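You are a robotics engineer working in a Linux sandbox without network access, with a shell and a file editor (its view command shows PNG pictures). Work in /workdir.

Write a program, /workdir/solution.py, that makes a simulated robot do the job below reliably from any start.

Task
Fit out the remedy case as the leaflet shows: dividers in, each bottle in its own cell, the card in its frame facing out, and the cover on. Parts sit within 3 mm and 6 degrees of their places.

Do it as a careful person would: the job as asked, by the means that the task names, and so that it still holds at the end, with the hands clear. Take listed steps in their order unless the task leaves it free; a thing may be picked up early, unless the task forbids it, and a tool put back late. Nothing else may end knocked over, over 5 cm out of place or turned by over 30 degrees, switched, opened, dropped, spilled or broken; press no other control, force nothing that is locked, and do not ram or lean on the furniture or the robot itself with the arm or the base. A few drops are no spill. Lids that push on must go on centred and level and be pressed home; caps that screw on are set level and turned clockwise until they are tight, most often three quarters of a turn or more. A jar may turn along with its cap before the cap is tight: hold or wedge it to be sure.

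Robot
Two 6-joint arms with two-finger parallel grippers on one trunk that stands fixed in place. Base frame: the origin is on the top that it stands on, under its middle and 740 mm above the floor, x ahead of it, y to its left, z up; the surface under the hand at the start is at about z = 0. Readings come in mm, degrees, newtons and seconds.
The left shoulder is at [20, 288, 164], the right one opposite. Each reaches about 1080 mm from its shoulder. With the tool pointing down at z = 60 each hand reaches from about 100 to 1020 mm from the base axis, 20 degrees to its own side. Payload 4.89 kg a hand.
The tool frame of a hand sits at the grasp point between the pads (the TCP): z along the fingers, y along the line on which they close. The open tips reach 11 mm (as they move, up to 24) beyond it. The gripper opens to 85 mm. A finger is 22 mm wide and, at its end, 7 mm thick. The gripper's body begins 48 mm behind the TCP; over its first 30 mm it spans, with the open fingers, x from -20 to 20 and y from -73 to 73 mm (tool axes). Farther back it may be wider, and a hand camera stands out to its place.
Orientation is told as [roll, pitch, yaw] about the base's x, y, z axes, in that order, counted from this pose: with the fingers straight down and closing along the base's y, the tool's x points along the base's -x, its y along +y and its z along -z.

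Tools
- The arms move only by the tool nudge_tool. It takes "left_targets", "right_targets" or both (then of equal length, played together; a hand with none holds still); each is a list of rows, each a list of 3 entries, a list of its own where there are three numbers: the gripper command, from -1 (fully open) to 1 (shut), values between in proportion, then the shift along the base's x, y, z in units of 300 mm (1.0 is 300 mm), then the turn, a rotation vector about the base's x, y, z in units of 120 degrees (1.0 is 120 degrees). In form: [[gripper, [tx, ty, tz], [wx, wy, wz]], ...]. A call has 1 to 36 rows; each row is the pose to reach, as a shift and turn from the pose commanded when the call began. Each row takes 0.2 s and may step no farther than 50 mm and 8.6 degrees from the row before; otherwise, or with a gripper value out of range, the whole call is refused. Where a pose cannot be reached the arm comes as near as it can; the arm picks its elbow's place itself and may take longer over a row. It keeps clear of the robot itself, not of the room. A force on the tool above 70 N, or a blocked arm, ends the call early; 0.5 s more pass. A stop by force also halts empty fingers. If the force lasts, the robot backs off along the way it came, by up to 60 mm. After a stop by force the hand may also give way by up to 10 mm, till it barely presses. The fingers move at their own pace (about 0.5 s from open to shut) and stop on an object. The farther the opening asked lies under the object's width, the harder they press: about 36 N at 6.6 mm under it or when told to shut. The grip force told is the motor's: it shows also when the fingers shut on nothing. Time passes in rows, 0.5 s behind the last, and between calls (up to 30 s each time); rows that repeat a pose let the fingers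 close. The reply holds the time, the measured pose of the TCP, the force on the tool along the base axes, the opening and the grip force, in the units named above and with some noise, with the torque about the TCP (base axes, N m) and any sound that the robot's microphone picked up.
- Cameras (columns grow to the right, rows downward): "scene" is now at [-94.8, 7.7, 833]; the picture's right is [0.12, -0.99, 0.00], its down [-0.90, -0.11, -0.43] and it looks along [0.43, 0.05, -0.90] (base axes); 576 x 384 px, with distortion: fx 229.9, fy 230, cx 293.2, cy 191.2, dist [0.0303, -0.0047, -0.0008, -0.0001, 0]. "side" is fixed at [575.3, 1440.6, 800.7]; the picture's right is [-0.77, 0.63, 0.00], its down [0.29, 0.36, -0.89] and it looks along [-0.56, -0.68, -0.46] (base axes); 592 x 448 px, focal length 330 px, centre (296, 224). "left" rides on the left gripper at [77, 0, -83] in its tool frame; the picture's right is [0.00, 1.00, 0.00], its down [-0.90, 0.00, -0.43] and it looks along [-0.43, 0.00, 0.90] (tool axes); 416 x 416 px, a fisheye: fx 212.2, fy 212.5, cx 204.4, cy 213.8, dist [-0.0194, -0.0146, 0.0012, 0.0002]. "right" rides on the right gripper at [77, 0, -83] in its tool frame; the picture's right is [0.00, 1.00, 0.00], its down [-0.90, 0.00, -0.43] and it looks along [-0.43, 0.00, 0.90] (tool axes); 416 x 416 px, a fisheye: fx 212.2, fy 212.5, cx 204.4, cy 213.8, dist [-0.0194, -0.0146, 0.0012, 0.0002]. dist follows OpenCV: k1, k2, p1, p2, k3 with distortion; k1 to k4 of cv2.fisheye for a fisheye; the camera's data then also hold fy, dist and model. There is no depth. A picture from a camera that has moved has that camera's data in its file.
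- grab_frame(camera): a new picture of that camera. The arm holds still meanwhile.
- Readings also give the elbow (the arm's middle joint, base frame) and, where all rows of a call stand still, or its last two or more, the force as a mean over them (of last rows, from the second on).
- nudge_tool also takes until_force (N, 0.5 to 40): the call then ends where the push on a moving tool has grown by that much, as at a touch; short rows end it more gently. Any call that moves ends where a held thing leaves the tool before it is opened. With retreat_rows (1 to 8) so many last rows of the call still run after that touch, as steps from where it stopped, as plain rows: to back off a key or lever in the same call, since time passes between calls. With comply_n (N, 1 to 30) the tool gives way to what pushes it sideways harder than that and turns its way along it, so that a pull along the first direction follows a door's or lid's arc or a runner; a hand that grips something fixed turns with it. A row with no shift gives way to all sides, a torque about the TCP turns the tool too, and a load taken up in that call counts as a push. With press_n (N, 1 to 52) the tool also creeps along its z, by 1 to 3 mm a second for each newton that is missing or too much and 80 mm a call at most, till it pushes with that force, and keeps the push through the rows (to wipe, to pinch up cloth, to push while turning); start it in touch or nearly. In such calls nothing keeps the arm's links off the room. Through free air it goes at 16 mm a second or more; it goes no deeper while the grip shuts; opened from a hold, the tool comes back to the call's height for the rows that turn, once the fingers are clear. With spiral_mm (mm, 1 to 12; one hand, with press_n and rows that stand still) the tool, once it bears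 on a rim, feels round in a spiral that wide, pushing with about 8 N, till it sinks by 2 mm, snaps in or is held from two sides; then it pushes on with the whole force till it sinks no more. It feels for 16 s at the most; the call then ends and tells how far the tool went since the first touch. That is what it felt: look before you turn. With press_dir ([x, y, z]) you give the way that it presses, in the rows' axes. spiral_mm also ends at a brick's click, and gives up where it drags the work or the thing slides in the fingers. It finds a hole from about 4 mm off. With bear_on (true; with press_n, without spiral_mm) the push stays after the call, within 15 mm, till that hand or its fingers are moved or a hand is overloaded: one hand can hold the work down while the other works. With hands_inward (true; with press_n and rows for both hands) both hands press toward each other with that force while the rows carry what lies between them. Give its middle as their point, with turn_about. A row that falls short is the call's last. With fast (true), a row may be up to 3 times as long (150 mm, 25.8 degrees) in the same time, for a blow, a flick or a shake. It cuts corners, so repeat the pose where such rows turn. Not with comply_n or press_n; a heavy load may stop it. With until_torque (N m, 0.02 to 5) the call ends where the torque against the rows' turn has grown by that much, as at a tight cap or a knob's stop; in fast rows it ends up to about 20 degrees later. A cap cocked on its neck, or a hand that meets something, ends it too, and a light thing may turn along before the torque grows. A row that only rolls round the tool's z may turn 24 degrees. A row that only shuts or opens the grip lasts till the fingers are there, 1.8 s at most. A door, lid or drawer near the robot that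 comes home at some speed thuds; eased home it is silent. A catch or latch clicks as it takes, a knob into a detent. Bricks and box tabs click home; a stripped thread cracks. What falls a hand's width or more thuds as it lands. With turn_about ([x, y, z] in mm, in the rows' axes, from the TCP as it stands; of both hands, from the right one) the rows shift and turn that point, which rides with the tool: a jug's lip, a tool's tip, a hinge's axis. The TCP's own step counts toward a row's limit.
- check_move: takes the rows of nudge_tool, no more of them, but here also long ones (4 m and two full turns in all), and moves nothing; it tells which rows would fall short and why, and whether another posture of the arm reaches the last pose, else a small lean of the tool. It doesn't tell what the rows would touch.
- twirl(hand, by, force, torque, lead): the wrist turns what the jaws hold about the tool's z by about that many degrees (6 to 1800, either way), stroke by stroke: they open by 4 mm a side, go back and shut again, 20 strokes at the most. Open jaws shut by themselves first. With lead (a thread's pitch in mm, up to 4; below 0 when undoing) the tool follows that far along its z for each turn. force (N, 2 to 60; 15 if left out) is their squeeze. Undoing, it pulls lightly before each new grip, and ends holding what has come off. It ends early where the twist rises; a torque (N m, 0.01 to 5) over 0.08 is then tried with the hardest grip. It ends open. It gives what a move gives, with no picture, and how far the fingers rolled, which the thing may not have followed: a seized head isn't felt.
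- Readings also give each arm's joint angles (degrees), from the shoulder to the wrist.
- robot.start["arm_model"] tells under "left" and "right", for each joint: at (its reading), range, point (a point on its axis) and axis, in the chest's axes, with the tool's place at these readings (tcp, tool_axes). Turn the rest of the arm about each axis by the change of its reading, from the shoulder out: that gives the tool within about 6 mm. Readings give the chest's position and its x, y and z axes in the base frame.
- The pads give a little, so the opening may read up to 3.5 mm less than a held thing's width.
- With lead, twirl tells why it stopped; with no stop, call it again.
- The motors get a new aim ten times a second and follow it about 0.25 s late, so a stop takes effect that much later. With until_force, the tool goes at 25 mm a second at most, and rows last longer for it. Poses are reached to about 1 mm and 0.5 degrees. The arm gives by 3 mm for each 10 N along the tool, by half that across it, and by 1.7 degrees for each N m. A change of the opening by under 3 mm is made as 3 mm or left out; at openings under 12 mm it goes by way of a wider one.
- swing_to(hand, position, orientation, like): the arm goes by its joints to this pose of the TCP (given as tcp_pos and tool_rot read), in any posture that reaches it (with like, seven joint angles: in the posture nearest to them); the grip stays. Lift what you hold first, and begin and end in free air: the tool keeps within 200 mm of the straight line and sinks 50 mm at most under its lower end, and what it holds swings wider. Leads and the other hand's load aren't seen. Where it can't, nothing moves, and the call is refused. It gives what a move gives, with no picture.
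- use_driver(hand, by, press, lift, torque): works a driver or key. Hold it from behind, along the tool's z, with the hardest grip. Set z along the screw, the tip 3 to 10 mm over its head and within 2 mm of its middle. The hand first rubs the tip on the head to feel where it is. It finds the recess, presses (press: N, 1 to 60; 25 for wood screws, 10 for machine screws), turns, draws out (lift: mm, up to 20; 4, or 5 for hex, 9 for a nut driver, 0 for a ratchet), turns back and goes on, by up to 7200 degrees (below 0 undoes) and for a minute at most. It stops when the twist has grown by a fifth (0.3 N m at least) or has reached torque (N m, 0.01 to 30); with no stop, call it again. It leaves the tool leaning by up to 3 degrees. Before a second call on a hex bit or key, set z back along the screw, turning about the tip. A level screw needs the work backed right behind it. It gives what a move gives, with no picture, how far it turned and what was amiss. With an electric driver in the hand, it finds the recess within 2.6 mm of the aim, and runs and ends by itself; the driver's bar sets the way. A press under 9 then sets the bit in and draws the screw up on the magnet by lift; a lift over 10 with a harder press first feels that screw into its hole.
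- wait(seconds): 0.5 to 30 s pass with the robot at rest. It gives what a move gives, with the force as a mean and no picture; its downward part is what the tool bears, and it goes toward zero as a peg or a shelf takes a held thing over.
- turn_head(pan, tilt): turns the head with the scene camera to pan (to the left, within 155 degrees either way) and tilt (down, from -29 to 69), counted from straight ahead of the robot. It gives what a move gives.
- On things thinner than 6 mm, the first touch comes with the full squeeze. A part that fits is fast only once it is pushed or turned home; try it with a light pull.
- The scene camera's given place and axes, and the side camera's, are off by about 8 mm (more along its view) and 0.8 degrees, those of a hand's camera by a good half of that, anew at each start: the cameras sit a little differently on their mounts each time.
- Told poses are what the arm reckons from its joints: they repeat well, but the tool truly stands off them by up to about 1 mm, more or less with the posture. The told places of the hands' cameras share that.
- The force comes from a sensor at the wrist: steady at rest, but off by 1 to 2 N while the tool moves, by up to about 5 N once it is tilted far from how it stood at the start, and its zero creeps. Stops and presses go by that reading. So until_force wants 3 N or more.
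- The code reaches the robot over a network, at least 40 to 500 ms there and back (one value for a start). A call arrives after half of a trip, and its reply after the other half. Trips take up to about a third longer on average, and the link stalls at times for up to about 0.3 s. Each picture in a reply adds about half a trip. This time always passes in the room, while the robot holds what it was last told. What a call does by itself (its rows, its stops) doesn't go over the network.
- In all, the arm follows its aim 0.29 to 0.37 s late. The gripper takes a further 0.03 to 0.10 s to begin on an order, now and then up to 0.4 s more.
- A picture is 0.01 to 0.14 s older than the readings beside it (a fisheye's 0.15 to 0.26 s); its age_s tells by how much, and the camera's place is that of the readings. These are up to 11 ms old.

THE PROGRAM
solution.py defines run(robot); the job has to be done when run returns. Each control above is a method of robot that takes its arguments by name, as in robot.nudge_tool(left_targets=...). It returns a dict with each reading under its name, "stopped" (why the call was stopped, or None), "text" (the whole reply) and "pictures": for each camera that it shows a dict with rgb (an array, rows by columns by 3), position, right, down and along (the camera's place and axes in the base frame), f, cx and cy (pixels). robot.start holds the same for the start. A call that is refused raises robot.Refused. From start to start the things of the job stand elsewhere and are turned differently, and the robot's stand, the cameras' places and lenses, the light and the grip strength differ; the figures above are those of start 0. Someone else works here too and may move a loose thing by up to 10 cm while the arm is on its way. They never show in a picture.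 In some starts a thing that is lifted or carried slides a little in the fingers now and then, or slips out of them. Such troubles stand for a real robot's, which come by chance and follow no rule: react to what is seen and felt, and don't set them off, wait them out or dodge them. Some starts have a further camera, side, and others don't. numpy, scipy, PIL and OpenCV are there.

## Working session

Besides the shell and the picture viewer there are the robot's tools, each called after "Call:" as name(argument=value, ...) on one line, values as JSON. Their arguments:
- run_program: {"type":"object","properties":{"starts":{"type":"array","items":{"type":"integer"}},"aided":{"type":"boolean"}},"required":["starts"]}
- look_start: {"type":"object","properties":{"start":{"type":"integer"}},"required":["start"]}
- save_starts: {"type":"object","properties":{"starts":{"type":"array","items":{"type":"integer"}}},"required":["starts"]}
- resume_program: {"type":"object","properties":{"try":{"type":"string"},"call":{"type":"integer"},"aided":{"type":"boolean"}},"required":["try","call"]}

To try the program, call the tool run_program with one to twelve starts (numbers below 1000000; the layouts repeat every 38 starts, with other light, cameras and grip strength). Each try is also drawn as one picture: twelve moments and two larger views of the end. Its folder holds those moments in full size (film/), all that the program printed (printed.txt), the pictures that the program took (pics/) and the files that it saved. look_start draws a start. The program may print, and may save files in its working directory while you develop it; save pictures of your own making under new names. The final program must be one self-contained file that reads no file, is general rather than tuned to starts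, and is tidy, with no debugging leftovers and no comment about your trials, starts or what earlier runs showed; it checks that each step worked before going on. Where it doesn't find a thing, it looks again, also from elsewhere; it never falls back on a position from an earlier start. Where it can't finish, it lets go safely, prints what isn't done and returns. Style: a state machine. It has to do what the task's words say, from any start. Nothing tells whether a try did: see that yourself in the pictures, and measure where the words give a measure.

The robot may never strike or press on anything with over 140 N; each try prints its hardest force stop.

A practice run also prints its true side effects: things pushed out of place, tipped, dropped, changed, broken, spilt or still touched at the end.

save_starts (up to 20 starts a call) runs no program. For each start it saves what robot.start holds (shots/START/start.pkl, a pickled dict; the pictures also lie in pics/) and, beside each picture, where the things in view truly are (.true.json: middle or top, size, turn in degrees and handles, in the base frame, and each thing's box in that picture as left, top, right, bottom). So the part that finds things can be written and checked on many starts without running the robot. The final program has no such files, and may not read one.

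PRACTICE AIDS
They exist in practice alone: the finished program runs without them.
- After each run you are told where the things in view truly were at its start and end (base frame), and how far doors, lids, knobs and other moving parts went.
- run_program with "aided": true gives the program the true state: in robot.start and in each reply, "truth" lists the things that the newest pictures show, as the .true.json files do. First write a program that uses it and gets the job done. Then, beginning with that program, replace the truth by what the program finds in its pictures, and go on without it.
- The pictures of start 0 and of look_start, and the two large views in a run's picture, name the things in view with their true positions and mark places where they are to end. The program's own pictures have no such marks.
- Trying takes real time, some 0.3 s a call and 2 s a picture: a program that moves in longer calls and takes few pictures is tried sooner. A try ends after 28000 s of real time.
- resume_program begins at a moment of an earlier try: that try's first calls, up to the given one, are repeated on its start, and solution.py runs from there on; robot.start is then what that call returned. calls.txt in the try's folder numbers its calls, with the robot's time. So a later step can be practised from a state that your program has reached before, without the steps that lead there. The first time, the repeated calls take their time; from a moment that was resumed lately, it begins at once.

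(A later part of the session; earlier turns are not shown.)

```bash
cd /workdir; cat src/e_arm.py src/f_scene.py
```

```text
# ---------------------------------------------------------------- the arms

WRIST_OFFSET, LEAST_REACH, MOST_REACH, MOST_TWIST = 134.0, 226.0, 860.0, 166.0
ROW_SHIFT, ROW_TURN, CALL_ROWS = 45.0, 8.0, 36
SWING_X = 490.0
# The shoulder swings round the arm's base low enough to catch a bottle; x points from the base to it.
SHOULDER_BODY = Solid([(108, 166, -48, 48, 80, 95), (96, 171, -58, 58, 95, 230), (96, 186, -42, 42, 95, 230)])
SHOULDER_MIDDLE = (140, 0, 164)
# A carried part gives the base and the shoulder a wider berth.
BASE_SPACE, SHOULDER_SPACE = Lathe([(104, 85, 160), (104, 160, 240)]), Solid([(0, 220, -80, 80, 80, 400)])
# The links between the hand and the forearm; they dip when the hand slants. y points to the forearm.
WRIST_BODY = Solid([(-165, 42, -42, 42, -42, 42), (-142, -58, -42, 195, -42, 42)])


def subdivide(poses, shift, turn=ROW_TURN):
    """The poses after the first, with more in between so that no step is longer than given."""
    steps = []
    for start, end in zip(poses, poses[1:]):
        count = int(np.ceil(max(gap_between(start, end) / shift, norm(turn_between(start, end)) / turn, 0.1)))
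        steps += [blend(start, end, (index + 1) / count) for index in range(count)]
    return steps


def thinned(poses, count=12):
    """No more than so many of the poses, with the last among them."""
    return poses[::-1][::len(poses) // count + 1][::-1]


class Arm:
    def __init__(self, robot, name):
        self.robot, self.name, self.side = robot, name, 1 if name == "left" else -1
        shoulder = robot.start["arm_model"][name]["point"][0]
        self.base = (robot.start["chest position"] + np.array(shoulder) @ robot.start["chest axes"])[:2]
        self.read(robot.start)
        self.aim = self.pose          # the pose that it was last told to take
        self.opening = FULLY_OPEN     # the opening that it was last told to take
        self.meets_other_arm = False  # whether that ruled out the move that was last checked
        self.mount, self.camera_offsets, self.table_colour = np.eye(4), [], None

    def read(self, reply):
        roll, pitch, yaw = reply[f"{self.name}_tool_rot"]
        self.pose = frame(*reply[f"{self.name}_tcp_pos"], yaw, pitch, roll)
        self.force = np.array(reply.get(f"{self.name}_mean force", reply[f"{self.name}_contact_force"]))
        self.width = reply[f"{self.name}_grip_width"]

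    def posture(self, pose):
        """The wrist's distance from the arm's base, the arm's heading and the last joint's twist."""
        wrist = apply(pose, [0, 0, WRIST_HEIGHT])[:2] - self.base
        radius = norm(wrist)
        heading = np.degrees(np.arctan2(wrist[1], wrist[0]) + self.side * np.arcsin(min(WRIST_OFFSET / radius, 1)))
        return radius, heading, wrap(yaw_of(pose) - heading)

    def reaches(self, pose, slack=0):
        radius, _, twist = self.posture(pose)
        return LEAST_REACH - slack < radius < MOST_REACH + slack and abs(twist) < MOST_TWIST + slack - tilt_of(pose) / 3

    def shoulder(self, pose):
        return frame(*self.base, 0, self.posture(pose)[1] - self.side * 90)

    def wrist(self, pose):
        across = apply(frame(yaw=self.posture(pose)[1]), [0, 1, 0])
        outward = unit(np.cross(across, pose[:3, 2]))
        wrist = frame(*apply(pose, [0, 0, WRIST_HEIGHT]))
        wrist[:3, :3] = np.c_[outward, self.side * across, self.side * np.cross(outward, across)]
        return wrist

    def parked(self, heading):
        """A pose with the hand high up and the arm swung outward by the heading."""
        return frame(*self.base, 600, self.side * heading) @ frame(390, -self.side * WRIST_OFFSET)

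    def arc(self, start, end, bulge):
        """A way round the arm's base that keeps the last joint in its range.

        It bulges along x, but keeps away from the wall behind the table.
        """
        def coordinates(pose):
            x, y = pose[:2, 3] - self.base
            roll, pitch, _ = Rotation.from_matrix(pose[:3, :3]).as_euler("xyz", degrees=True)
            return np.array([np.hypot(x, y), np.arctan2(y, x), pose[2, 3], sum(self.posture(pose)[1:]), pitch, roll])

        first, last = coordinates(start), coordinates(end)
        count = int(max(gap_between(start, end) / 40, abs(last[3] - first[3]) / 7.5)) + 1
        poses, most_x = [], max(start[0, 3], end[0, 3], SWING_X)
        for share in np.arange(1, count) / count:
            radius, bearing, *rest = first + share * (last - first)
            x, y = self.base + radius * np.array([np.cos(bearing), np.sin(bearing)])
            poses.append(frame(min(x + bulge * np.sin(np.pi * share), most_x), y, *rest))
        return poses + [end]

    def turns_to(self, poses):
        """The turns from the aim to these poses, counting on beyond a half turn."""
        turns = [np.zeros(3)]
        for pose in poses:
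            turn = turn_between(self.aim, pose)
            turns.append(min(turn, turn - 360 * unit(turn), key=lambda option: norm(option - turns[-1])))
        return np.array(turns[1:])

    def targets(self, poses):
        grip = 1 - 2 * self.opening / FULLY_OPEN
        return {f"{self.name}_targets": [[grip, ((pose[:3, 3] - self.aim[:3, 3]) / 300).tolist(), (turn / 120).tolist()]
                                         for pose, turn in zip(poses, self.turns_to(poses))]}

    def can_follow(self, poses):
        """Asks the robot whether it can take these poses in turn without meeting itself."""
        try:
            reply = self.robot.check_move(**self.targets(poses))
        except self.robot.Refused:
            return False
        self.meets_other_arm = "other arm" in reply["text"]
        return f"{self.name} hand would fall short" not in reply

    def follow(self, poses, step=ROW_SHIFT, settle=1, **options):
        """Leads the hand through the poses. False if it was refused or stopped, or fell short."""
        rows = subdivide([self.aim, *poses], step) + [poses[-1]] * settle
        while rows:
            too_long = norm(np.diff(self.turns_to(rows[:CALL_ROWS]), axis=0), axis=1) > ROW_TURN + 0.5
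            count = np.argmax(np.r_[too_long, True]) + 1
            batch, rows = rows[:count], rows[count:]
            try:
                reply = self.robot.nudge_tool(**self.targets(batch), **options)
            except self.robot.Refused:
                return False
            self.read(reply)
            miss = max(gap_between(self.pose, batch[-1]), 2 * norm(turn_between(self.pose, batch[-1])))
            if reply["stopped"] or miss > 5:
                self.aim = self.pose
                return False
            self.aim = batch[-1]
        if not options:
            self.aim = blend(self.aim, self.pose, 0.3 if miss < 1.2 else 1.0)
        return True

    def set_opening(self, opening):
        self.opening = float(np.clip(opening, 0, FULLY_OPEN))
        self.read(self.robot.nudge_tool(**self.targets([self.aim] * 3)))

    def snap(self):
        """A picture, with the camera's pose as told and the fingers that stand in it."""
        reply = self.robot.grab_frame(camera=self.name)
        picture = reply["pictures"][self.name]
        camera = frame(*picture["position"])
        axes = np.array([picture[axis] for axis in ("right", "down", "along")])
        camera[:3, :3] = Rotation.from_matrix(axes.T).as_matrix()
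        self.camera_offsets.append(camera[:3, 3] - apply(self.pose, CAMERA_PLACE))
        return picture, shifted(camera, -np.mean(self.camera_offsets, 0)), [(finger_screen(self.width), self.pose)]

    def view(self, shot):
        picture, camera, screens = shot
        return View(picture, camera @ self.mount, screens, self.table_colour)

    def look(self):
        return self.view(self.snap())


# ---------------------------------------------------------------- what stands where

ROBOT_BODY = [(Lathe([(48, 0, 110)]), frame()), (Solid([(-100, 76, -24, 24, 100, 120)]), frame()),
              (Lathe([(26, 0, 760)]), frame(-5, 0, 100, pitch=-7)),
              (Lathe([(80, 0, 240)]), frame(60, 420)), (Lathe([(80, 0, 240)]), frame(60, -420))]


def level(pose, z):
    return frame(*pose[:2, 3], z, yaw_of(pose))


def covers(pose, place, half_x, half_y):
    """Whether a place lies over the rectangle round a pose."""
    return pose is not None and (abs(apply(inv(pose), place)[:2]) < (half_x, half_y)).all()


def aligned(pose, reference):
    """The pose, or the same after a half turn, whichever is turned more like the reference."""
    return pose if abs(wrap(yaw_of(pose) - yaw_of(reference))) < 90 else pose @ frame(yaw=180)


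def fit_in_slot(views, part, pose):
    """Fits a flat part that stands in a slot, in which it may lean a little."""
    freedom = (3, 3, 0, 5, 0, 1.5)
    fit = fit_model(views, part.looks, pose, freedom, (4, 2))
    if fit.quality > 0.8:
        return fit
    return best_fit(views, part.looks, [pose @ frame(roll=lean) for lean in (0, -8, 8)], freedom)


def fit_flat(views, part, guesses):
    """The pose of a divider that has fallen over, or None. Its slots tell it from other pale strips."""
    model = Solid([(*box[:6], *[PALE[0]] * 2) for box in part.boxes])
    found = []
    for guess in guesses:
        pose = fit_model(views, [model], guess, (15,) * 6, (9, 6, 3, 2)).pose
        wrong, right = sorted((fit_model(views, [model], pose @ turn, (4,) * 6, (3, 2))
                               for turn in (frame(), frame(z=DIVIDER_HEIGHT, pitch=180))), key=lambda fit: fit.merit)
        if abs(tilt_of(right.pose) - 90) < 45 and right.merit > max(0.55, wrong.merit + 0.05):
            found.append((2 * right.merit - wrong.merit, right.pose))
    return max(found, key=lambda entry: entry[0], default=(0, None))[1]


def rate_rack(views, rack, racked):
    """How well every one of the parts shows in a rack at this pose."""
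    qualities = []
    for part in racked:
        others = [(other.body, rack @ other.in_rack) for other in racked if other is not part]
        fit = fit_in_slot([view.behind(others) for view in views], part, rack @ part.in_rack)
        qualities.append(max(fit.quality, 0.15) if fit.count >= 15 else 0.5)
    return gmean(qualities)


class Scene:
    """The poses of all things as last seen; None for those whose place isn't known."""

    def __init__(self):
        self.parts = make_parts()
        self.bottles = [part for part in self.parts if part.is_bottle]
        self.card, self.cover = self.parts[-2:]
        self.case = self.rack = self.leaflet = None

    def placed_parts(self, but=None):
        return [(part.body, part.pose) for part in self.parts if part is not but and part.pose is not None]

    def obstacles(self, but=None):
        things = [(CASE_BODY, self.case), (RACK_BODY, self.rack), (LEAFLET_BODY, self.leaflet)]
        return ROBOT_BODY + [(body, pose) for body, pose in things if pose is not None] + self.placed_parts(but)

    def screened(self, view, hidden):
        """The view, knowing of the things that may stand in front of the hidden parts."""
        things = [(part.body, part.pose) for part in self.parts if part.pose is not None and part not in hidden]
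        if self.case is not None and all(part.is_bottle for part in hidden) and hidden:
            things.append((CASE_BLOCK, self.case))
        near = [(body, pose) for body, pose in things + ROBOT_BODY[:3] if norm(pose[:2, 3] - view.origin[:2]) < 330]
        return view.behind(near + [(LEAFLET_BODY, self.leaflet)])

    def is_free(self, place):
        """Whether a loose part could stand there on the table."""
        behind_leaflet = None if self.leaflet is None else frame(*self.leaflet[:3, 3]) @ frame(200)
        return (on_work_area(place) and norm(place[:2]) > 55 and not covers(self.case, place, 104, 82)
                and not covers(behind_leaflet, place, 205, LEAFLET_WIDTH / 2))

    def move_case(self, pose):
        if self.case is not None:
            for part in self.parts:
                if part.fitted:
                    part.pose = pose @ inv(self.case) @ part.pose
        self.case = pose

    def fit_case(self, views, guesses=None, **options):
        """Fits the case to the pictures; without guesses it is looked for all over them."""
        dividers = [part for part in self.parts if part.fitted and part.kind == "divider"]
        model = Solid(case_boxes() + [box for part in dividers for box in moved_boxes(part.boxes, part.home)])
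        views = [self.screened(view, dividers) for view in views]
        if guesses is None:
            guesses = [guess if self.case is None else aligned(guess, self.case) for guess in guess_case(views)]
        return best_fit(views, [model], guesses, **options)

    def see_case(self, views):
        """Measures the case, and looks for it if it isn't where it was."""
        fits = [] if self.case is None else [self.fit_case(views, [self.case], searches=(5, 2, 2))]
        if not fits or fits[0].quality < 0.6:
            fits += [self.fit_case(views, [fit.pose]) for fit in fits] + [self.fit_case(views)]
        fit = max(fits, key=lambda fit: fit.merit)
        if fit.merit > 0.42:
            self.move_case(fit.pose)
        return fit.merit > 0.42

    def see_rack(self, views):
        """Measures the rack by the parts that stand in it, and looks for it if it has been moved."""
        racked = [part for part in self.parts if part.in_rack is not None]
        model = Solid(RACK_BOXES + [box for part in racked for box in moved_boxes(part.boxes, part.in_rack)])
        views = [self.screened(view, racked) for view in views]
        rating, rack = 0.0, None
        if self.rack is not None:
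            rack = fit_model(views, [model], self.rack).pose
            rating = rate_rack(views, rack, racked) + 0.05
        if rating < 0.88:
            bars = [(-part.half_length, part.half_length, *[part.in_rack[1, 3]] * 2) for part in racked]
            guesses = [guess for guess in guess_by_bars(views, bars, RACK_Z + DIVIDER_HEIGHT, 6)
                       if self.is_free(guess[:3, 3])]
            if self.rack is not None:
                guesses = [guess for guess in guesses if gap_between(guess, self.rack) < 160
                           and abs(wrap(yaw_of(guess) - yaw_of(self.rack))) < 60]
            fits = heapq.nlargest(3, (fit_model(views, [model], guess) for guess in guesses), key=lambda fit: fit.merit)
            rating, rack = max([(rating, rack)] + [(rate_rack(views, fit.pose, racked), fit.pose) for fit in fits],
                               key=lambda entry: entry[0])
        if rating > 0.35:
            self.rack = rack
            for part in racked:
                part.pose = rack @ part.in_rack
        return rating > 0.35

    def see_cover(self, views):
        cover = self.cover
        views = [self.screened(view, [cover]) for view in views]
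        fits = [find_cover(views, cover, 0, self.is_free)]
        if cover.origin is not None:
            fits.append(find_cover(views, cover, LINER_Z - 3, lambda place: covers(self.case, place, 80, 60)))
        fit = max(fits, key=lambda fit: fit.merit)
        cover.pose = None if fit.quality < 0.3 else fit.pose if cover.pose is None else aligned(fit.pose, cover.pose)
        return cover.pose is not None

    def is_vacant(self, place, part=None):
        """Whether a bottle could stand there, with all other things where they are known to be."""
        others = [other.pose[:2, 3] for other in self.bottles if other.pose is not None and other is not part]
        return (self.is_free(place) and not covers(self.cover.pose, place, 100, 78)
                and all(norm(place[:2] - other) > 28 for other in others))

    def doubt(self, part):
        """Forgets where a bottle on the table is, so that it is looked for afresh."""
        if part.is_bottle and self.is_free(part.pose[:3, 3]):
            part.pose = None

    def see_bottles(self, views, rests):
        """Looks over the table for the bottles whose places aren't known."""
        views = [self.screened(view, []) for view in views]
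        for colour in COLOURS:
            missing = [part for part in self.bottles if part.colour == colour and part.pose is None]
            if missing:
                found = spot_bottles(views, colour, [part.kind for part in missing], self.is_vacant, rests)
                for part in missing:
                    part.pose = found.get(part.kind)

    def see_fallen(self, views, part):
        """Looks for a bottle that has fallen onto the case or into one of its cells."""
        views = [self.screened(view, [part]) for view in views]
        found = spot_bottles(views, part.colour, [part.kind], lambda place: covers(self.case, place, 140, 120), AT_CASE)
        part.pose = settle_bottle(views, part.body, found[part.kind]) if found else None

    def see_flat(self, views, part):
        """Looks for a divider that doesn't stand in its slot, and may lie on the table, the rack or the case."""
        views = [self.screened(view, [part]) for view in views]
        if part.pose is not None and not is_lying(part.pose) and fit_in_slot(views, part, part.pose).quality > 0.5:
            return
        bars = [(-part.half_length, part.half_length, y, y) for y in (-12, 12)]
        guesses = [raised(guess, z) @ frame(roll=90) @ frame(z=-DIVIDER_HEIGHT / 2) for z in (2, 20, 48)
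                   for guess in guess_by_bars(views, bars, z, 4, range(0, 180, 3))
                   if min(gap_between(guess, self.case), gap_between(guess, part.origin)) < 200]
        pose = fit_flat(views, part, guesses)
        part.pose = part.pose if pose is None else pose

    def follow_bottles(self, view, centre):
        """Keeps up with the loose bottles round a pose, should one of them have been moved."""
        for part in self.bottles:
            if part.fitted or part.pose is None or gap_between(part.pose, centre) > 160:
                continue
            if match_bottle(self.screened(view, [part]), part.body, part.pose, 4)[0] < 0.3:
                def allowed(place):
                    return norm(place[:2] - part.pose[:2, 3]) < 130 and self.is_vacant(place, part)

                rests = (STANDING, LYING) if is_lying(part.pose) else (STANDING,)
                part.pose = spot_bottles([view], part.colour, [part.kind], allowed, rests, 7).get(part.kind, part.pose)

    def see_bottle(self, view, part):
        """Measures a bottle from close by, making sure of its kind."""
        view = self.screened(view, [part])
        matches = {kind: slide_bottle(view, Lathe(PROFILES[kind], part.colour), part.pose) for kind in PROFILES}
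        kind = max(matches, key=lambda name: matches[name][0])
        agreement, pose = matches[kind]
        is_seen = agreement > (0.3 if part.tries < 4 else 0.15)
        if kind != part.kind or not is_seen:
            part.pose = None
        if is_seen:
            owner = next(other for other in self.bottles if other.kind == kind and other.colour == part.colour)
            if not owner.fitted:
                freedom = (0, 3, 3, 3, 0, 0) if is_lying(pose) else (5, 5, 0, 0, 0, 0)
                owner.pose = fit_model([view], owner.looks, pose, freedom, (3, 2)).pose
        return part.pose is not None

    def see_part(self, views, part):
        """Measures a part before it is taken; the first view is from right above it."""
        self.follow_bottles(views[0], part.pose)
        if part.is_bottle:
            return self.see_bottle(views[0], part)
        if part is self.cover:
            return self.see_cover(views)
        if part.is_flat:
            part.pose = fit_flat([self.screened(view, [part]) for view in views], part, [part.pose])
            return part.pose is not None
        if part.in_rack is not None and not self.see_rack(views):
            return False
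        views = [self.screened(view, [part]) for view in views]
        if part.may_lean:
            guesses = [part.pose @ frame(along, roll=lean) for along in (0, -10, 10) for lean in (0, -25, 25)]
            fit = best_fit(views, part.looks, guesses, (3, 2, 2, 8, 0, 1.5))
        else:
            shifts = (0, -6, 6) if part is self.card else (0,)
            fit = max((fit_in_slot(views, part, part.pose @ frame(along)) for along in shifts),
                      key=lambda fit: fit.merit - gap_between(part.pose, fit.pose) / 300)
        part.pose = level(fit.pose, part.pose[2, 3])
        return fit.quality > 0.4

    def offset_in_case(self, views, part):
        """How far a bottle or divider is from its place in the case; infinity if it isn't seen there."""
        views = [self.screened(view, [part]) for view in views]
        pose = home = self.case @ part.home
        if part.is_bottle:
            matches = [slide_bottle(view, part.body, home, (5, 2)) for view in views]
            agreement, pose = max(matches, key=lambda match: match[0])
        fit = fit_model(views, part.looks, pose, (3, 3, 0, 0, 0, 0), (3, 2))
        if (agreement if part.is_bottle else fit.quality) < 0.4:
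            part.pose = None
            return np.inf
        part.pose = fit.pose
        return gap_between(home, fit.pose)
```

```bash
cd /workdir; sed -n 1,400p src/g_job.py
```

```text
# ---------------------------------------------------------------- the job

TRAVEL_Z = 130.0                # hand and load stay above this on their way
CRUISE_Z = TRAVEL_Z + 30        # the height of an empty hand's TCP on its way
SAG = 40.0                      # how far a part may have slid down and still hang in the fingers
MOST_SLIDE = 24.0               # the same for a part that can still be put in
# Where the hand waits beside a part's place so that the camera sees past the part.
LOOKOUTS = {"divider": [(14, 0), (0, 0)], "cover": [(120, 0), (120, 50), (120, -50), (90, 0), (160, 0)]}
FINGER_GAP = {"divider": 17, "card": 14, "cover": 24}
BOTTLE_FINGER_GAP, LEAN_FINGER_GAP = 16, 17
# How far a part may sit off in the fingers, along and about its own axes.
HOLD_FREEDOM = {"divider": (4, 0.3, 0, 0, 0, 0.3), "card": (0.4, 0.3, 0, 0, 0, 0.3), "cover": (3, 3, 0, 0, 0, 2)}
BOTTLE_HOLD_FREEDOM = (4, 0.3, 0, 0, 0, 0)
PITCHES = (0, 10, 17, 24, 31, 38, 45, -10, -20, -30)
# A lying bottle is taken at a slant (yaw, pitch), so that the hand slants the other way to stand it up.
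# Where there is no room for that, it is taken from above and laid down elsewhere first.
LYING_GRIPS = ((0, -45), (0, -55), (180, 55), (0, -35), (0, -90), (180, 90), (0, -70))
LEAST_ROOM, AMPLE_ROOM, STAND_ROOM = 2.5, 10.0, 35.0
SHOULDER_ROOM = 230.0           # how far the hand at work stays from the middle of the idle shoulder
RACK_HOLD, RACK_OPENING, RACK_SHIFT = frame(0, 50, 28), 76, 40.0
MOST_TRIES = 12
MOST_OFFSET = 2.1               # a bottle that is farther from the middle of its cell is set again


class Step(Enum):
    SURVEY = auto()
    CHOOSE = auto()
    APPROACH = auto()
    SEARCH = auto()
    MAKE_ROOM = auto()
    GRASP = auto()
    HAND_OVER = auto()
    CARRY = auto()
    INSERT = auto()
    RELEASE = auto()
    CHECK = auto()
    INSPECT = auto()
    SET_ASIDE = auto()
    RECOVER = auto()
    FINISH = auto()
    DONE = auto()


def hold_on(part, yaw, pitch):
    """The pose of a hand that holds a part, in the part's frame."""
    hold = frame(yaw=yaw, pitch=pitch) @ frame(z=tip_depth(part.width) - 7)
    return raised(hold, part.tips_z + 7 * np.cos(np.radians(pitch)) + 11 * abs(np.sin(np.radians(pitch))))


def holds_on(part):
    """The ways to hold a part as it now rests, each with its cost."""
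    if part.is_flat:
        # By its edges and near an end, which leaves its middle to the other hand.
        upright = frame(z=DIVIDER_HEIGHT / 2, roll=-90 * np.sign(part.pose[2, 1]))
        return [(4 / inset, shifted(upright @ frame(z=tip_depth(part.width) + 1, yaw=yaw), [x, 0, 0]))
                for inset in (12, 2) for x in (part.half_length - inset, inset - part.half_length) for yaw in (0, 180)]
    if is_lying(part.pose):
        return [(index, hold_on(part, *grip)) for index, grip in enumerate(LYING_GRIPS)]
    return [(max(pitch / 8, -pitch / 4), hold_on(part, yaw, pitch))
            for yaw in part.grip_yaws for pitch in ((0,) if part.kind == "cover" else PITCHES)]


def offers(arm, hold):
    """Poses of a hand that has a divider by its edges, at which its upper edge slants toward the other arm."""
    hands = [frame(x, 0, 220, yaw, roll=arm.side * 45) @ frame(yaw=flip) @ hold
             for yaw in (0, 30, -30) for x in (340, 260) for flip in (0, 180)]
    return [hand for hand in hands if tilt_of(hand) < 60 and arm.reaches(hand)]


def opening_for(part):
    return round(part.width + FINGER_GAP.get(part.kind, BOTTLE_FINGER_GAP))


def opening_to_take(part):
    return opening_for(part) + LEAN_FINGER_GAP * part.may_lean


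def at_least(pose, z):
    return raised(pose, max(z - pose[2, 3], 0))


def lookouts(part, hand):
    return [shifted(hand, apply(frame(yaw=yaw_of(hand)), [*aside, 0])) for aside in LOOKOUTS.get(part.kind, [(0, 0)])]


def by_rows(stages):
    """The values for each row of a move; each stage gives its number of rows and the values at its end."""
    table = np.array(stages, float)
    marks = np.cumsum(table[:, 0])
    return np.array([np.interp(np.arange(marks[-1] + 1), marks, column) for column in table.T[1:]]).T


class Job:
    def __init__(self, robot):
        self.arms = [Arm(robot, "left"), Arm(robot, "right")]
        self.scene = Scene()
        self.arm = self.arms[0]     # the arm at work
        self.part = None            # the part that is being fitted
        self.hold = None            # the hand's pose in that part's frame
        self.goal = None            # where that part goes, in the case's frame
        self.is_direct = True       # whether it goes there without being stood somewhere else first
        self.holding = self.is_mapped = self.is_inspected = False
        self.surveys = 0

    def run(self):
        step = Step.SURVEY
        while step is not Step.DONE:
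            step = getattr(self, step.name.lower())()

    # ------------------------------------------------------------ moving about

    def other(self, arm):
        return self.arms[arm is self.arms[0]]

    def room(self, arm, pose, opening, but=None):
        """How far a hand at a pose, with its wrist, is from all things but one."""
        obstacles = self.scene.obstacles(but)
        room = clearance(WRIST_BODY, arm.wrist(pose), obstacles, AMPLE_ROOM) if tilt_of(pose) > 25 else AMPLE_ROOM
        return min(room, clearance(hand_body(round(opening)), pose, obstacles, AMPLE_ROOM))

    def is_passable(self, arm, pose, hold=None):
        """Whether an arm clears all things at a pose; with a hold, it has the part in its fingers."""
        part = None if hold is None else self.part
        shoulder = arm.shoulder(pose)
        if part:
            shoulders = [shoulder] + [self.other(arm).shoulder(self.other(arm).aim)] * self.holding
            obstacles = (self.scene.obstacles(part) + [(SHOULDER_SPACE, each) for each in shoulders]
                         + [(BASE_SPACE, frame(*each.base)) for each in self.arms])
            if clearance(part.body, pose @ inv(hold), obstacles, AMPLE_ROOM) < LEAST_ROOM:
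                return False
        return (arm.posture(pose)[0] > LEAST_REACH - 4
                and self.room(arm, pose, part.width if part else arm.width, part) >= LEAST_ROOM
                and clearance(SHOULDER_BODY, shoulder, self.scene.placed_parts(part), AMPLE_ROOM) > 0)

    def ways(self, arm, start, end, hold=None, bulges=(0, 60, -60, 130)):
        for bulge in bulges:
            way = arm.arc(start, end, bulge)
            if all(self.is_passable(arm, pose, hold) for pose in way):
                yield way
            if len(way) == 1:
                break

    def lead(self, arm, goal, beyond=()):
        """Leads a hand over everything to a pose, if it can go on from there to the poses beyond."""
        hold = self.hold if self.holding and arm is self.arm else None
        height = TRAVEL_Z + (24 if hold is None else hold[2, 3])
        is_near = gap_between(arm.aim, goal) < 12 and norm(turn_between(arm.aim, goal)) < 8
        start, end = (arm.aim, goal) if is_near else (at_least(arm.aim, height), at_least(goal, height))
        for way in self.ways(arm, start, end, hold):
            keys = [start, *thinned(way, 16), goal]
            if arm.can_follow([*keys, *beyond]):
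                return arm.follow([start, *way, goal])
            meets_other_arm = arm.meets_other_arm
            if beyond and arm.can_follow(keys):
                arm.meets_other_arm = meets_other_arm
                break
        return False

    def park(self, arm, places=(), enough=np.inf):
        """Lifts an arm out of the way, with its shoulder turned far enough from the places. True if it moved."""
        def distance(pose):
            middle = apply(arm.shoulder(pose), SHOULDER_MIDDLE)
            return min([enough] + [norm((middle - place)[:2]) for place in places])

        headings = [max(arm.side * arm.posture(arm.aim)[1], 0)] + [0, 45, 94, 130, 165] * self.is_mapped
        for pose in sorted(map(arm.parked, headings), key=distance, reverse=True):
            if gap_between(arm.aim, pose) < 15:
                return False
            if self.lead(arm, pose):
                return True
        return False

    def travel(self, arm, goal, beyond=()):
        """Leads a hand to a pose with the other arm out of its way."""
        poses = [goal, *beyond] + [arm.aim] * self.holding
        places = [apply(pose, [0, 0, z]) for pose in poses for z in (0, WRIST_HEIGHT)]
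        if self.holding:
            self.part.pose = arm.aim @ inv(self.hold)
        self.park(self.other(arm), places, SHOULDER_ROOM)
        self.arm, arm.meets_other_arm = arm, False
        if self.lead(arm, goal, beyond):
            return True
        may_be_in_way = arm.meets_other_arm or self.holding
        return may_be_in_way and self.park(self.other(arm), places) and self.lead(arm, goal, beyond)

    def snaps_from(self, arm, poses):
        return (arm.snap() for pose in poses if arm.reaches(pose) and self.travel(arm, pose))

    # ------------------------------------------------------------ getting to know the table

    def overview(self, arm, attempt):
        """Pictures of an arm's half of the table; each attempt takes them from other places."""
        near, far = (330, 110) if arm.side > 0 else (-280, -80)
        shift = (-50, 0, 50)[attempt % 3]
        return self.snaps_from(arm, [frame(330, near + shift, 330, pitch=10), frame(470, near + shift, 300),
                                     frame(470, far + shift, 300), frame(330, far + shift, 330, pitch=10)])

    def calibrate(self, arm):
        """Learns how a camera sits on its hand from three sides of the case."""
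        centre = self.scene.case[:2, 3]
        heading = arm.posture(frame(*centre))[1]
        poses = [frame(*centre, z, heading + turn) @ frame(60)
                 for turn, z in ((-100, 155), (0, 230), (100, 155), (50, 170), (-50, 170))]
        shots = list(itertools.islice(self.snaps_from(arm, poses), 3))
        if len(shots) < 2:
            return False
        views = [arm.view(shot) for shot in shots]
        fit = fit_model(views, [Solid(case_boxes())], self.scene.case, ON_TABLE, (10, 6, 3, 2, 2), (5, 5, 5, 1, 1, 1))
        if fit.quality < 0.8:
            self.scene.case = self.scene.fit_case(views).pose
            return False
        arm.mount = arm.mount @ fit.mount
        sides = [fit.pose, fit.pose @ frame(yaw=180)]
        self.scene.case = self.scene.fit_case([arm.view(shot) for shot in shots], sides, searches=(2,)).pose
        return True

    def survey(self):
        scene, shots = self.scene, []
        self.surveys += 1
        for arm in self.arms:
            own = list(self.overview(arm, self.surveys))
            arm.table_colour = np.median([picture["rgb"][40:220, 90:326] for picture, *_ in own], (0, 1, 2))
            shots += [(arm, shot) for shot in own]
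        views = [arm.view(shot) for arm, shot in shots]
        scene.leaflet = find_leaflet(views)
        scene.case = scene.fit_case(views).pose
        if not all(any(self.calibrate(arm) for _ in range(3)) for arm in self.arms[::-1]):
            return Step.SURVEY if self.surveys < 3 else Step.FINISH
        views = [arm.view(shot) for arm, shot in shots]
        scene.see_cover(views)
        scene.see_rack(views)
        scene.see_bottles(views, (STANDING,))
        self.is_mapped = True
        return Step.CHOOSE

    def search(self):
        """Looks over the whole table again."""
        scene = self.scene
        views = [arm.view(shot) for arm in self.arms for shot in self.overview(arm, self.part.tries + 1)]
        scene.see_case(views)
        if self.part.is_bottle:
            scene.see_bottles(views, (STANDING, LYING))
            if self.part.pose is None and self.part.origin is not None:
                scene.see_fallen(views, self.part)
            self.part.delays += self.part.pose is None and self.part.tries > 2
        elif self.part is scene.cover:
            scene.see_cover(views)
        elif self.part.in_rack is not None:
            scene.see_rack(views)
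        if self.part.kind == "divider" and self.part.origin is not None:
            scene.see_flat(views, self.part)
        return Step.CHOOSE

    # ------------------------------------------------------------ taking a part

    def choose(self):
        """Takes the parts in their order; a bottle that is hemmed in or hidden waits until the others are gone."""
        waiting = [part for part in self.scene.parts if not part.fitted]
        if not waiting:
            return Step.FINISH
        bottles = itertools.takewhile(lambda part: part.is_bottle, waiting)
        self.part = min(bottles, key=lambda part: part.delays, default=waiting[0])
        if self.part is self.scene.card and not self.is_inspected:
            return Step.INSPECT
        self.part.tries += 1
        if self.part.tries > MOST_TRIES:
            return Step.FINISH
        return Step.SEARCH if self.part.pose is None else Step.APPROACH

    def last_pose(self, goal, hold):
        """The hand's pose as it lets the part go; the card has to sink the last bit by itself."""
        hand = self.scene.case @ goal @ hold
        return raised(hand, max(LINER_Z + 3 - tips_z(hand), 0)) if self.part is self.scene.card else hand

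    def goals(self, arm, hold):
        """The part's possible poses in the case's frame, the best for this arm and hold first."""
        part, rated = self.part, []
        for yaw in part.home_yaws:
            goal = part.home @ frame(yaw=yaw)
            hand = self.last_pose(goal, hold)
            if arm.reaches(hand, slack=3 * self.holding):
                room = self.room(arm, hand, opening_for(part) - 4, part)
                if room >= (0.3 if self.holding else 1.8):
                    turning = norm(turn_between(arm.aim, hand)) / 200 + abs(arm.posture(hand)[2]) / 100
                    rated.append((turning - room, goal))
        return [goal for _, goal in sorted(rated, key=lambda entry: entry[0])]

    def stands(self, arm, hold):
        """Poses on free and handy spots of the table at which the arm can stand a bottle, or else lay it."""
        part, obstacles = self.part, self.scene.obstacles(self.part)
        rest, holds = frame(), [hold]
        if tilt_of(hold) > 60:
            rest = frame(z=part.body.radii[0], pitch=90) @ frame(z=-45)
            holds.append(hold_on(part, *LYING_GRIPS[0]))

        def is_clear(pose):
            return clearance(part.body, pose, obstacles, STAND_ROOM) >= STAND_ROOM

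        def is_handy(hand):
            return arm.reaches(hand) and self.room(arm, hand, opening_for(part), part) >= AMPLE_ROOM

        places = grid_points(range(200, 440, 40), range(-280, 300, 40), (0,))
        for place in sorted(places, key=lambda place: norm(place - (340, arm.side * 200, 0))):
            if is_clear(frame(*place)):
                poses = sorted((frame(*place, yaw) @ rest for yaw in ANY_YAW),
                               key=lambda pose: abs(arm.posture(pose @ hold)[2]))
                yield from itertools.islice((pose for pose in poses[:12:2]
                                             if is_clear(pose) and all(is_handy(pose @ each) for each in holds)), 1)

    def endings(self, arm, hold):
        """The best two poses at which the hand can let the part go."""
        if self.is_direct:
            return [self.last_pose(goal, hold) for goal in self.goals(arm, hold)[:2]]
        if self.part.is_flat:
            return offers(arm, hold)[:2]
        return [pose @ hold for pose in itertools.islice(self.stands(arm, hold), 2)]

    def grips(self, arm):
        """The holds by which an arm can take the part and bring it on, the best first.

        Each comes with its cost and the hand's poses on the way.
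        """
        part, queue = self.part, []
        for index, (cost, hold) in enumerate(holds_on(part)):
            radius, _, twist = arm.posture(part.pose @ hold)
            if arm.reaches(part.pose @ hold):
                cost += abs(twist) / 60 + 3 * (arm is not self.arm) + max(radius - 700, 0) / 30
                heapq.heappush(queue, (cost, index, False, hold))
        while queue:
            cost, index, has_room, hold = heapq.heappop(queue)
            hand = part.pose @ hold
            start = at_least(hand, TRAVEL_Z + hold[2, 3])
            if not has_room:
                room = self.room(arm, hand, opening_to_take(part), part)
                if room >= LEAST_ROOM:
                    cost += AMPLE_ROOM - room + 15 * (not self.is_passable(arm, start, hold))
                    heapq.heappush(queue, (cost, index, True, hold))
                continue
            for last in self.endings(arm, hold):
                end = at_least(last, TRAVEL_Z + hold[2, 3])
                can_look = any(self.is_passable(arm, pose, hold) for pose in lookouts(part, end))
                if way := can_look and next(self.ways(arm, start, end, hold, (60, 0, 130)), None):
                    yield cost, hold, [hand, start, *thinned(way), last]
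                    if part.is_bottle:
                        break

    def reach_part(self, is_direct):
        """Brings a hand over the part. The arms take turns at trying a number of holds."""
        self.is_direct = is_direct
        options = {arm: self.grips(arm) for arm in self.arms}
        for count in (1, 6, 12, 25, 25):
            batches = [(list(itertools.islice(options[arm], count)), arm) for arm in self.arms]
            for batch, arm in sorted((entry for entry in batches if entry[0]), key=lambda entry: entry[0][0][0]):
                for _, hold, poses in batch:
                    if self.travel(arm, at_least(poses[0], CRUISE_Z), poses):
                        self.hold = hold
                        return True
        return False

    def approach(self):
        part, expected = self.part, self.part.pose
        part.is_flat = part.kind == "divider" and is_lying(expected)
        is_reached = not is_lying(expected) and self.reach_part(is_direct=True)
        if not is_reached and not ((part.is_bottle or part.is_flat) and self.reach_part(is_direct=False)):
            part.delays += 1
            if part.delays > 1:
                self.scene.doubt(part)
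            is_hemmed_in = part is self.scene.card and part.in_rack is not None and part.delays == 2
            return Step.MAKE_ROOM if is_hemmed_in else Step.SEARCH
        arm, hold = self.arm, self.hold
        arm.set_opening(opening_to_take(part))
        views = [arm.look()]
        if part is self.scene.card or part.may_lean or part.is_flat:
            views += map(arm.view, self.snaps_from(arm, [arm.aim @ frame(y=side * 55) for side in (1, -1)]))
        if not self.scene.see_part(views, part):
            return Step.SEARCH
        if gap_between(expected, part.pose) > 10 or is_lying(expected) != is_lying(part.pose):
            return Step.CHOOSE
        if part.is_bottle and not is_lying(part.pose):
            part.pose, self.hold = frame(*part.pose[:3, 3], yaw_of(expected @ hold)), frame(yaw=-yaw_of(hold)) @ hold
        return Step.GRASP if self.room(arm, part.pose @ self.hold, arm.opening, part) >= LEAST_ROOM - 1 else Step.CHOOSE

    def make_room(self):
        """Slides the rack a little way out from an arm's base, where no hand can get at the card."""
        scene = self.scene
        outward = unit(min((scene.card.pose[:2, 3] - arm.base for arm in self.arms), key=norm))
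        others = [thing for thing in scene.obstacles(scene.card) if thing[0] is not RACK_BODY]
        for turn, arm, yaw in itertools.product((0, 35, -35), self.arms, (90, -90)):
            racks = [scene.rack, shifted(scene.rack, apply(frame(yaw=turn), [*outward * RACK_SHIFT, 0]))]
            start, end = hands = [rack @ RACK_HOLD @ frame(yaw=yaw) for rack in racks]
            room = min(clearance(RACK_BODY, racks[1], others),
                       *(clearance(hand_body(RACK_OPENING), hand, others) for hand in hands))
            if room >= LEAST_ROOM and arm.reaches(start) and self.travel(arm, at_least(start, CRUISE_Z), hands):
                arm.set_opening(RACK_OPENING)
                if arm.follow([raised(start, 25)]) and arm.follow([start], 5, until_force=6):
                    arm.set_opening(0)
                    if abs(arm.width - RAILS_WIDTH) < 4:
                        arm.follow([end], 5, until_force=15)
                    arm.set_opening(RACK_OPENING)
                self.rise()
```

```bash
cd /workdir; sed -n 400,770p src/g_job.py
```

```text
                self.rise()
                break
        return Step.SEARCH

    def rise(self):
        self.arm.follow([at_least(self.arm.aim, CRUISE_Z)])

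    def is_held(self):
        return self.arm.width > min(self.part.width / 3, 3)

    def is_gripped(self):
        """Whether the fingers are as far apart as the part is wide where they should hold it."""
        return abs(self.arm.width - self.part.width + 0.5) < (1.0 if self.part.width < 6 else 4)

    def grasp(self):
        arm, part = self.arm, self.part
        hand = part.pose @ self.hold
        above = raised(hand, apply(part.pose, part.body.edges[0])[:, 2].max() + 8 - tips_z(hand))
        is_above = arm.follow([raised(hand, arm.aim[2, 3] - hand[2, 3]), above], 25, 0)
        if is_above and arm.follow([hand], 5, until_force=6):
            if part.is_flat and not arm.follow([raised(hand, -8)], 1, until_force=3):
                arm.follow([raised(arm.aim, 1.5)])
            arm.set_opening(0)
            if self.is_gripped():
                self.holding, part.origin = True, part.pose
                self.hold = inv(part.pose) @ shifted(hand, [0, 0, arm.pose[2, 3] - hand[2, 3]])
                self.see_hold(arm.look(), may_have_slid=False)
                return Step.CARRY if self.is_direct else Step.HAND_OVER if part.is_flat else Step.SET_ASIDE
            arm.set_opening(opening_to_take(part))
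        self.rise()
        if part.tries > 1:
            self.scene.doubt(part)
        return Step.CHOOSE

    def lift(self, extra=0):
        self.arm.follow([at_least(self.arm.aim, TRAVEL_Z + self.hold[2, 3] + extra)], step=15)

    def take_over(self, arm):
        """Takes a divider by its faces from the hand that offers it; gives the hold, or None."""
        part = copy.copy(self.part)
        part.is_flat = False
        for pitch, yaw in itertools.product(PITCHES, part.grip_yaws):
            hold = hold_on(part, yaw, pitch)
            hand = part.pose @ hold
            if arm.reaches(hand) and self.lead(arm, hand @ frame(z=70), [hand]):
                arm.set_opening(opening_for(part) + LEAN_FINGER_GAP)
                if arm.follow([hand], 5, until_force=5):
                    arm.set_opening(0)
                    if abs(arm.width - part.width) < 2:
                        return hold
                    arm.set_opening(opening_for(part))
                arm.follow([hand @ frame(z=70)])
                break
        return None

    def hand_over(self):
        """Passes a divider that is held by its edges to the other hand, which can stand it up."""
        giver, part = self.arm, self.part
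        self.lift()
        if not any(self.is_held() and self.travel(giver, hand) for hand in offers(giver, self.hold)):
            return Step.SET_ASIDE
        part.pose = giver.pose @ inv(self.hold)
        hold = self.take_over(self.other(giver))
        if hold is None:
            return Step.SET_ASIDE
        giver.set_opening(opening_for(part))
        giver.follow([giver.aim @ frame(z=70)], 20)
        self.arm, self.hold, self.is_direct, part.is_flat = self.other(giver), hold, True, False
        self.see_hold(self.arm.look())
        return Step.CARRY

    # ------------------------------------------------------------ putting it in

    def see_hold(self, view, may_have_slid=True):
        """Measures how the part sits in the fingers, given how deep it sits."""
        part, hand = self.part, self.arm.pose
        freedom = HOLD_FREEDOM.get(part.kind, BOTTLE_HOLD_FREEDOM)
        fit = max((fit_model([view], part.looks, hand @ inv(self.hold), freedom, searches)
                   for searches in [(3, 2)] + [(18, 9, 4, 2)] * may_have_slid), key=lambda fit: fit.quality)
        if fit.quality > 0.3:
            self.hold = inv(fit.pose) @ hand
        part.pose = hand @ inv(self.hold)

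    def hand_at(self, z, along=0.0, across=0.0, **turns):
        """The hand's pose that has the part over its place, with the middle of its foot at height z."""
        return self.scene.case @ self.goal @ frame(along, across, z - self.goal[2, 3], **turns) @ self.hold

    def foot_z(self):
        return (self.arm.pose @ inv(self.hold))[2, 3]

    def hover(self):
        """Brings the part over its place in the case."""
        for goal in self.goals(self.arm, self.hold):
            self.goal = goal
            hand = self.hand_at(TRAVEL_Z)
            for lookout in lookouts(self.part, hand):
                if self.is_gripped() and self.travel(self.arm, lookout, [hand, self.last_pose(goal, self.hold)]):
                    return self.is_gripped()
        return False

    def carry(self):
        arm, scene = self.arm, self.scene
        self.lift()
        for _ in range(4):
            case = scene.case
            if not self.hover():
                break
            self.part.pose = arm.pose @ inv(self.hold)
            if not scene.see_case([arm.look()]):
                break
            if gap_between(case, scene.case) < 4:
                return Step.INSERT
        return Step.SET_ASIDE if self.is_held() else Step.RECOVER

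    def insert(self):
        part = self.part
        seats = {"divider": self.seat_divider, "card": self.seat_card, "cover": self.seat_cover}
        seated = seats.get(part.kind, self.seat_bottle)()
        if not self.is_held():
            return Step.RECOVER
        if seated:
            return Step.RELEASE
        part.tries += 1
        return Step.CARRY if part.kind in ("divider", "card") and part.tries <= MOST_TRIES else Step.SET_ASIDE

    def set_down(self, place, force):
        """Lowers the part from above to a pose until it meets something; gives how high above it that was."""
        hand = place @ self.hold
        self.arm.follow([raised(hand, self.arm.aim[2, 3] - hand[2, 3])])
        heights = np.r_[np.arange(self.arm.aim[2, 3] - hand[2, 3], 6, -5), np.arange(6, -6, -1.2)]
        self.arm.follow([raised(hand, height) for height in heights], until_force=force)
        return self.arm.pose[2, 3] - hand[2, 3]

    def seat_bottle(self):
        return -4.5 < self.set_down(self.scene.case @ self.goal, 3.5) < 22

    def gauge_hold(self, rim_z):
        """Learns from the part's resting on a rim how far it has slid in the fingers."""
        z = self.foot_z()
        if not -10 < z - rim_z < MOST_SLIDE or not self.is_held():
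            return False
        may_have_risen = self.part.kind == "divider"
        resting = level(self.arm.pose @ inv(self.hold), rim_z if may_have_risen else min(rim_z, z + 1))
        self.hold = inv(resting) @ self.arm.pose
        return True

    def rest_on_rim(self, rim_z, offsets, force):
        """Sets a flat part down on the case's rim beside its place, to learn how deep it sits in the fingers.

        A firm push also sets it level. Then the part and the case are measured again.
        """
        arm = self.arm
        for across in sorted(offsets, key=abs):
            above = self.hand_at(LINER_Z + 14, across=across)
            if self.is_passable(arm, above, self.hold) and arm.can_follow([above, raised(above, -20)]):
                break
        else:
            return False
        arm.follow([raised(above, 25), self.hand_at(rim_z + MOST_SLIDE, across=across)])
        arm.follow([self.hand_at(rim_z - 12, across=across)], 1.5, until_force=force)
        if not self.gauge_hold(rim_z):
            return False
        arm.follow([self.hand_at(LINER_Z + 5, across=across), self.hand_at(LINER_Z + 5)], 20, 2)
        view = arm.look()
        self.see_hold(view)
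        return self.scene.see_case([view])

    def feel_for(self, top_z, depth, shifts, force):
        """Tries the part at shifts (along, across) from its place until it goes below the rim at top_z."""
        for shift in shifts:
            self.arm.follow([at_least(self.arm.aim, self.hand_at(top_z + 3)[2, 3]), self.hand_at(top_z + 3, *shift)])
            self.arm.follow([self.hand_at(top_z - depth - 2, *shift)], 1, until_force=force)
            if self.foot_z() < top_z - depth or not self.is_held():
                self.hold = frame(*shift) @ self.hold
                return True
        return False

    def seat_card(self):
        shifts = sorted(grid_points(np.arange(-5, 6) * 1.2, np.arange(-3, 4) * 0.55, (0,))[:, :2].tolist(),
                        key=lambda shift: np.hypot(shift[0] / 2.5, shift[1]))
        if not self.rest_on_rim(WALL_Z, [-71 - FRAME_Y], 3):
            return False
        if not self.feel_for(FRAME_TOP_Z, 3, shifts[:25 * self.part.tries], 3):
            return False
        last = self.last_pose(self.goal, self.hold)
        self.arm.follow([last], 1.5, until_force=7)
        return self.arm.pose[2, 3] < last[2, 3] + 3

    def sway_down(self, stages, side, sway, force):
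        """Eases a flat part down between its guides, swaying across so that it drops into them.

        Each stage gives its rows, the heights of the part's two ends and its shift toward the first end,
        which lies on the given side.
        """
        length = np.ptp(self.part.body.edges[0][:, 0])
        poses = [self.hand_at((first + second) / 2, side * along, sway * np.sin(row * np.pi / 4),
                              pitch=side * np.degrees((second - first) / length))
                 for row, (first, second, along) in enumerate(by_rows(stages))]
        self.arm.follow(poses[:1])
        return self.arm.follow(poses[1:], settle=2, until_force=force)

    def seat_divider(self):
        """Dips one end below the wall's top and pushes it against the wall, so that the other end clears.

        Once it is in its slots it may be let go; whether it is all the way down is checked afterwards.
        """
        rims = apply(inv(self.goal), [(87.8, 65.8, 0), (-87.8, -65.8, 0)])[:, 1]
        if not self.rest_on_rim(LINER_Z, rims, 14):
            return False
        free = self.arm.force[2]
        side, stroke = 1 if self.part.tries % 2 else -1, 1 if self.part.tries < 3 else 2
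        stages = [(0, 50, 55, -1.5), (12, 46, 51, -1.5), (12, 42, 45.5, -1.5), (12, 36.5, 43, -1.5),
                  (4, 36, 43, 1.8), (16, 35, 35, 2.6)]
        if not self.sway_down(np.multiply(stages, (1, 1, 1, stroke)), side, 1.5, 8) or self.arm.force[2] - free > 1.4:
            return False
        self.scene.move_case(self.scene.case @ self.goal @ frame(side * (2.6 * stroke - 0.5)) @ inv(self.goal))
        z = self.foot_z() + 1
        self.sway_down([(0, z, z, 0), (24, FLOOR_Z - 6, FLOOR_Z - 6, 0)], side, 0.6, 9)
        return True

    def seat_cover(self):
        """Hooks one corner of the cover over the liner, draws it tight and lets the other corners down."""
        arm = self.arm
        arm.follow([self.hand_at(TRAVEL_Z - 5)])
        arm.follow([self.hand_at(LINER_Z + 14)], 5, until_force=5)
        arm.follow([self.hand_at(LINER_Z + 12, yaw=2.5), self.hand_at(LINER_Z - 12, yaw=2.5)], 1.5, until_force=18)
        if not self.gauge_hold(LINER_Z):
            return False
        self.see_hold(arm.look())
        # Rows, height, the corner's dip, the shift toward that corner and the sway.
        stages = [(0, 57, 6, 2.5, 0), (8, 49, 6, 2.5, 0), (8, 49, 6, -2, 0.8), (24, 42.5, 0, -2, 1.2),
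                  (4, 42, 0, -1, 0)]
        for side in (1, -1, 1, -1):
            poses = [self.hand_at(z, side * shift, side * shift, yaw=sway * np.sin(row * np.pi / 4),
                                  pitch=side * np.degrees(dip / 180), roll=-side * np.degrees(dip / 136))
                     for row, (z, dip, shift, sway) in enumerate(by_rows(stages))]
            arm.follow([at_least(arm.aim, poses[0][2, 3]), poses[0]])
            arm.follow(poses[1:], until_force=15)
            arm.follow([raised(arm.aim, WALL_Z - 9 - self.foot_z())], 1, until_force=20)
            if self.foot_z() < WALL_Z + 1.5 or not self.is_held():
                return True
        return False

    def let_go(self):
        arm, part = self.arm, self.part
        arm.set_opening(opening_for(part) - 4)
        self.holding = False
        arm.follow([raised(arm.aim, 8), raised(arm.aim, 24), at_least(raised(arm.aim, 34), CRUISE_Z)])

    def release(self):
        part = self.part
        part.pose, part.in_rack = self.scene.case @ self.goal, None
        self.let_go()
        return Step.CHECK

    def set_aside(self):
        """Stands the part where it was taken from, or a bottle on a free spot; failing that, where it is."""
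        arm, part = self.arm, self.part
        self.lift(SAG)
        places = [part.origin] * (self.is_direct or part.is_flat)
        places = itertools.chain(places, self.stands(arm, self.hold) if part.is_bottle else [])
        for place in itertools.islice(places, 12):
            hand = place @ self.hold
            if not self.is_held() or self.travel(arm, at_least(hand, arm.aim[2, 3]), [hand]):
                break
        else:
            place = raised(arm.pose @ inv(self.hold), part.origin[2, 3] - self.foot_z())
        if not self.is_held():
            return Step.RECOVER
        self.set_down(place, 4)
        part.pose = place
        self.let_go()
        return Step.SEARCH if self.is_direct else Step.CHOOSE

    def recover(self):
        """The part has slipped out of the fingers. If that was over its place, it may have fallen home."""
        arm, part = self.arm, self.part
        home = self.scene.case @ part.home
        is_over_home = covers(home, (arm.pose @ inv(self.hold))[:3, 3], 15, 15)
        self.holding, part.pose = False, home if is_over_home else None
        arm.set_opening(opening_for(part) - 4)
        self.rise()
        return Step.CHECK if is_over_home else Step.CHOOSE

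    # ------------------------------------------------------------ checking

    def feel_top(self, top, depth, force):
        """Comes down on the part with shut fingers, to a depth below where its top belongs; gives how high it is."""
        arm = self.arm
        start = arm.aim
        arm.set_opening(0)
        heights = np.r_[np.arange(min(44, tips_z(start) - top), 10, -5), np.linspace(10, -depth, 10 + depth)]
        poses = [raised(start, top + height - tips_z(start)) for height in heights]
        arm.follow(poses[:1])
        arm.follow(poses[1:], until_force=force)
        excess = tips_z(arm.pose) - top
        arm.follow([raised(start, 10)])
        return excess

    def is_seen_home(self):
        views = [self.arm.look()]
        return self.scene.see_case(views) and self.scene.offset_in_case(views, self.part) < 4

    def is_divider_home(self):
        """From above it doesn't show if an end has stayed up, so that is felt."""
        if not self.is_seen_home():
            return False
        divider, excess = self.part, self.feel_top(WALL_Z, 1, 6)
        divider.pose, divider.in_rack = raised(divider.pose, max(excess, 0)), None
        return excess < 3

    def is_card_home(self):
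        card = self.part
        if self.feel_top(FRAME_FLOOR_Z + CARD_HEIGHT, -2, 5) > 3:
            return False
        poses = [level(card.pose, CRUISE_Z) @ frame(0, -out, 0, 90 + turn)
                 for out in (30, 70, 0) for turn in (0, 40, -40, 80, -80)]
        band = apply(card.home, grid_points(range(-20, 21, 4), (-1,), (35, 37, 39)))
        for arm in sorted(self.arms, key=lambda arm: arm is not self.arm):
            for view in map(arm.view, self.snaps_from(arm, poses)):
                self.scene.see_case([view])
                greenness, share = view.mean_over("is green", apply(self.scene.case, band))
                if share > 0.5:
                    card.pose = self.scene.case @ card.home @ frame(yaw=0 if greenness > 0.15 else 180)
                    return greenness > 0.15
        return True

    def is_cover_home(self):
        return abs(self.feel_top(WALL_Z + KNOB_TOP, 8, 25)) < 2

    def check(self):
        part = self.part
        checks = {"divider": self.is_divider_home, "card": self.is_card_home, "cover": self.is_cover_home}
        part.fitted = checks.get(part.kind, self.is_seen_home)()
        if part.fitted:
            part.in_rack = None
        self.is_inspected &= not part.is_bottle
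        return Step.CHOOSE

    def inspect(self):
        """Measures all bottles from two sides, and takes up again those that are off."""
        arm, scene = self.arm, self.scene
        heading = arm.posture(scene.case)[1]
        poses = [frame(*scene.case[:2, 3], 190, heading + turn) @ frame(60) for turn in (90, -90, 0, 140, -140)]
        views = [arm.view(shot) for shot in itertools.islice(self.snaps_from(arm, poses), 2)]
        if views and scene.see_case(views):
            for part in scene.bottles:
                part.fitted = scene.offset_in_case(views, part) < (MOST_OFFSET if part.tries < 3 else 3)
        self.is_inspected = True
        return Step.CHOOSE

    def finish(self):
        for arm in self.arms:
            self.park(arm)
        missing = [part.name for part in self.scene.parts if not part.fitted]
        print("Not done: " + ", ".join(missing) if missing else "The case is fitted out.")
        return Step.DONE


def run(robot):
    Job(robot).run()
```

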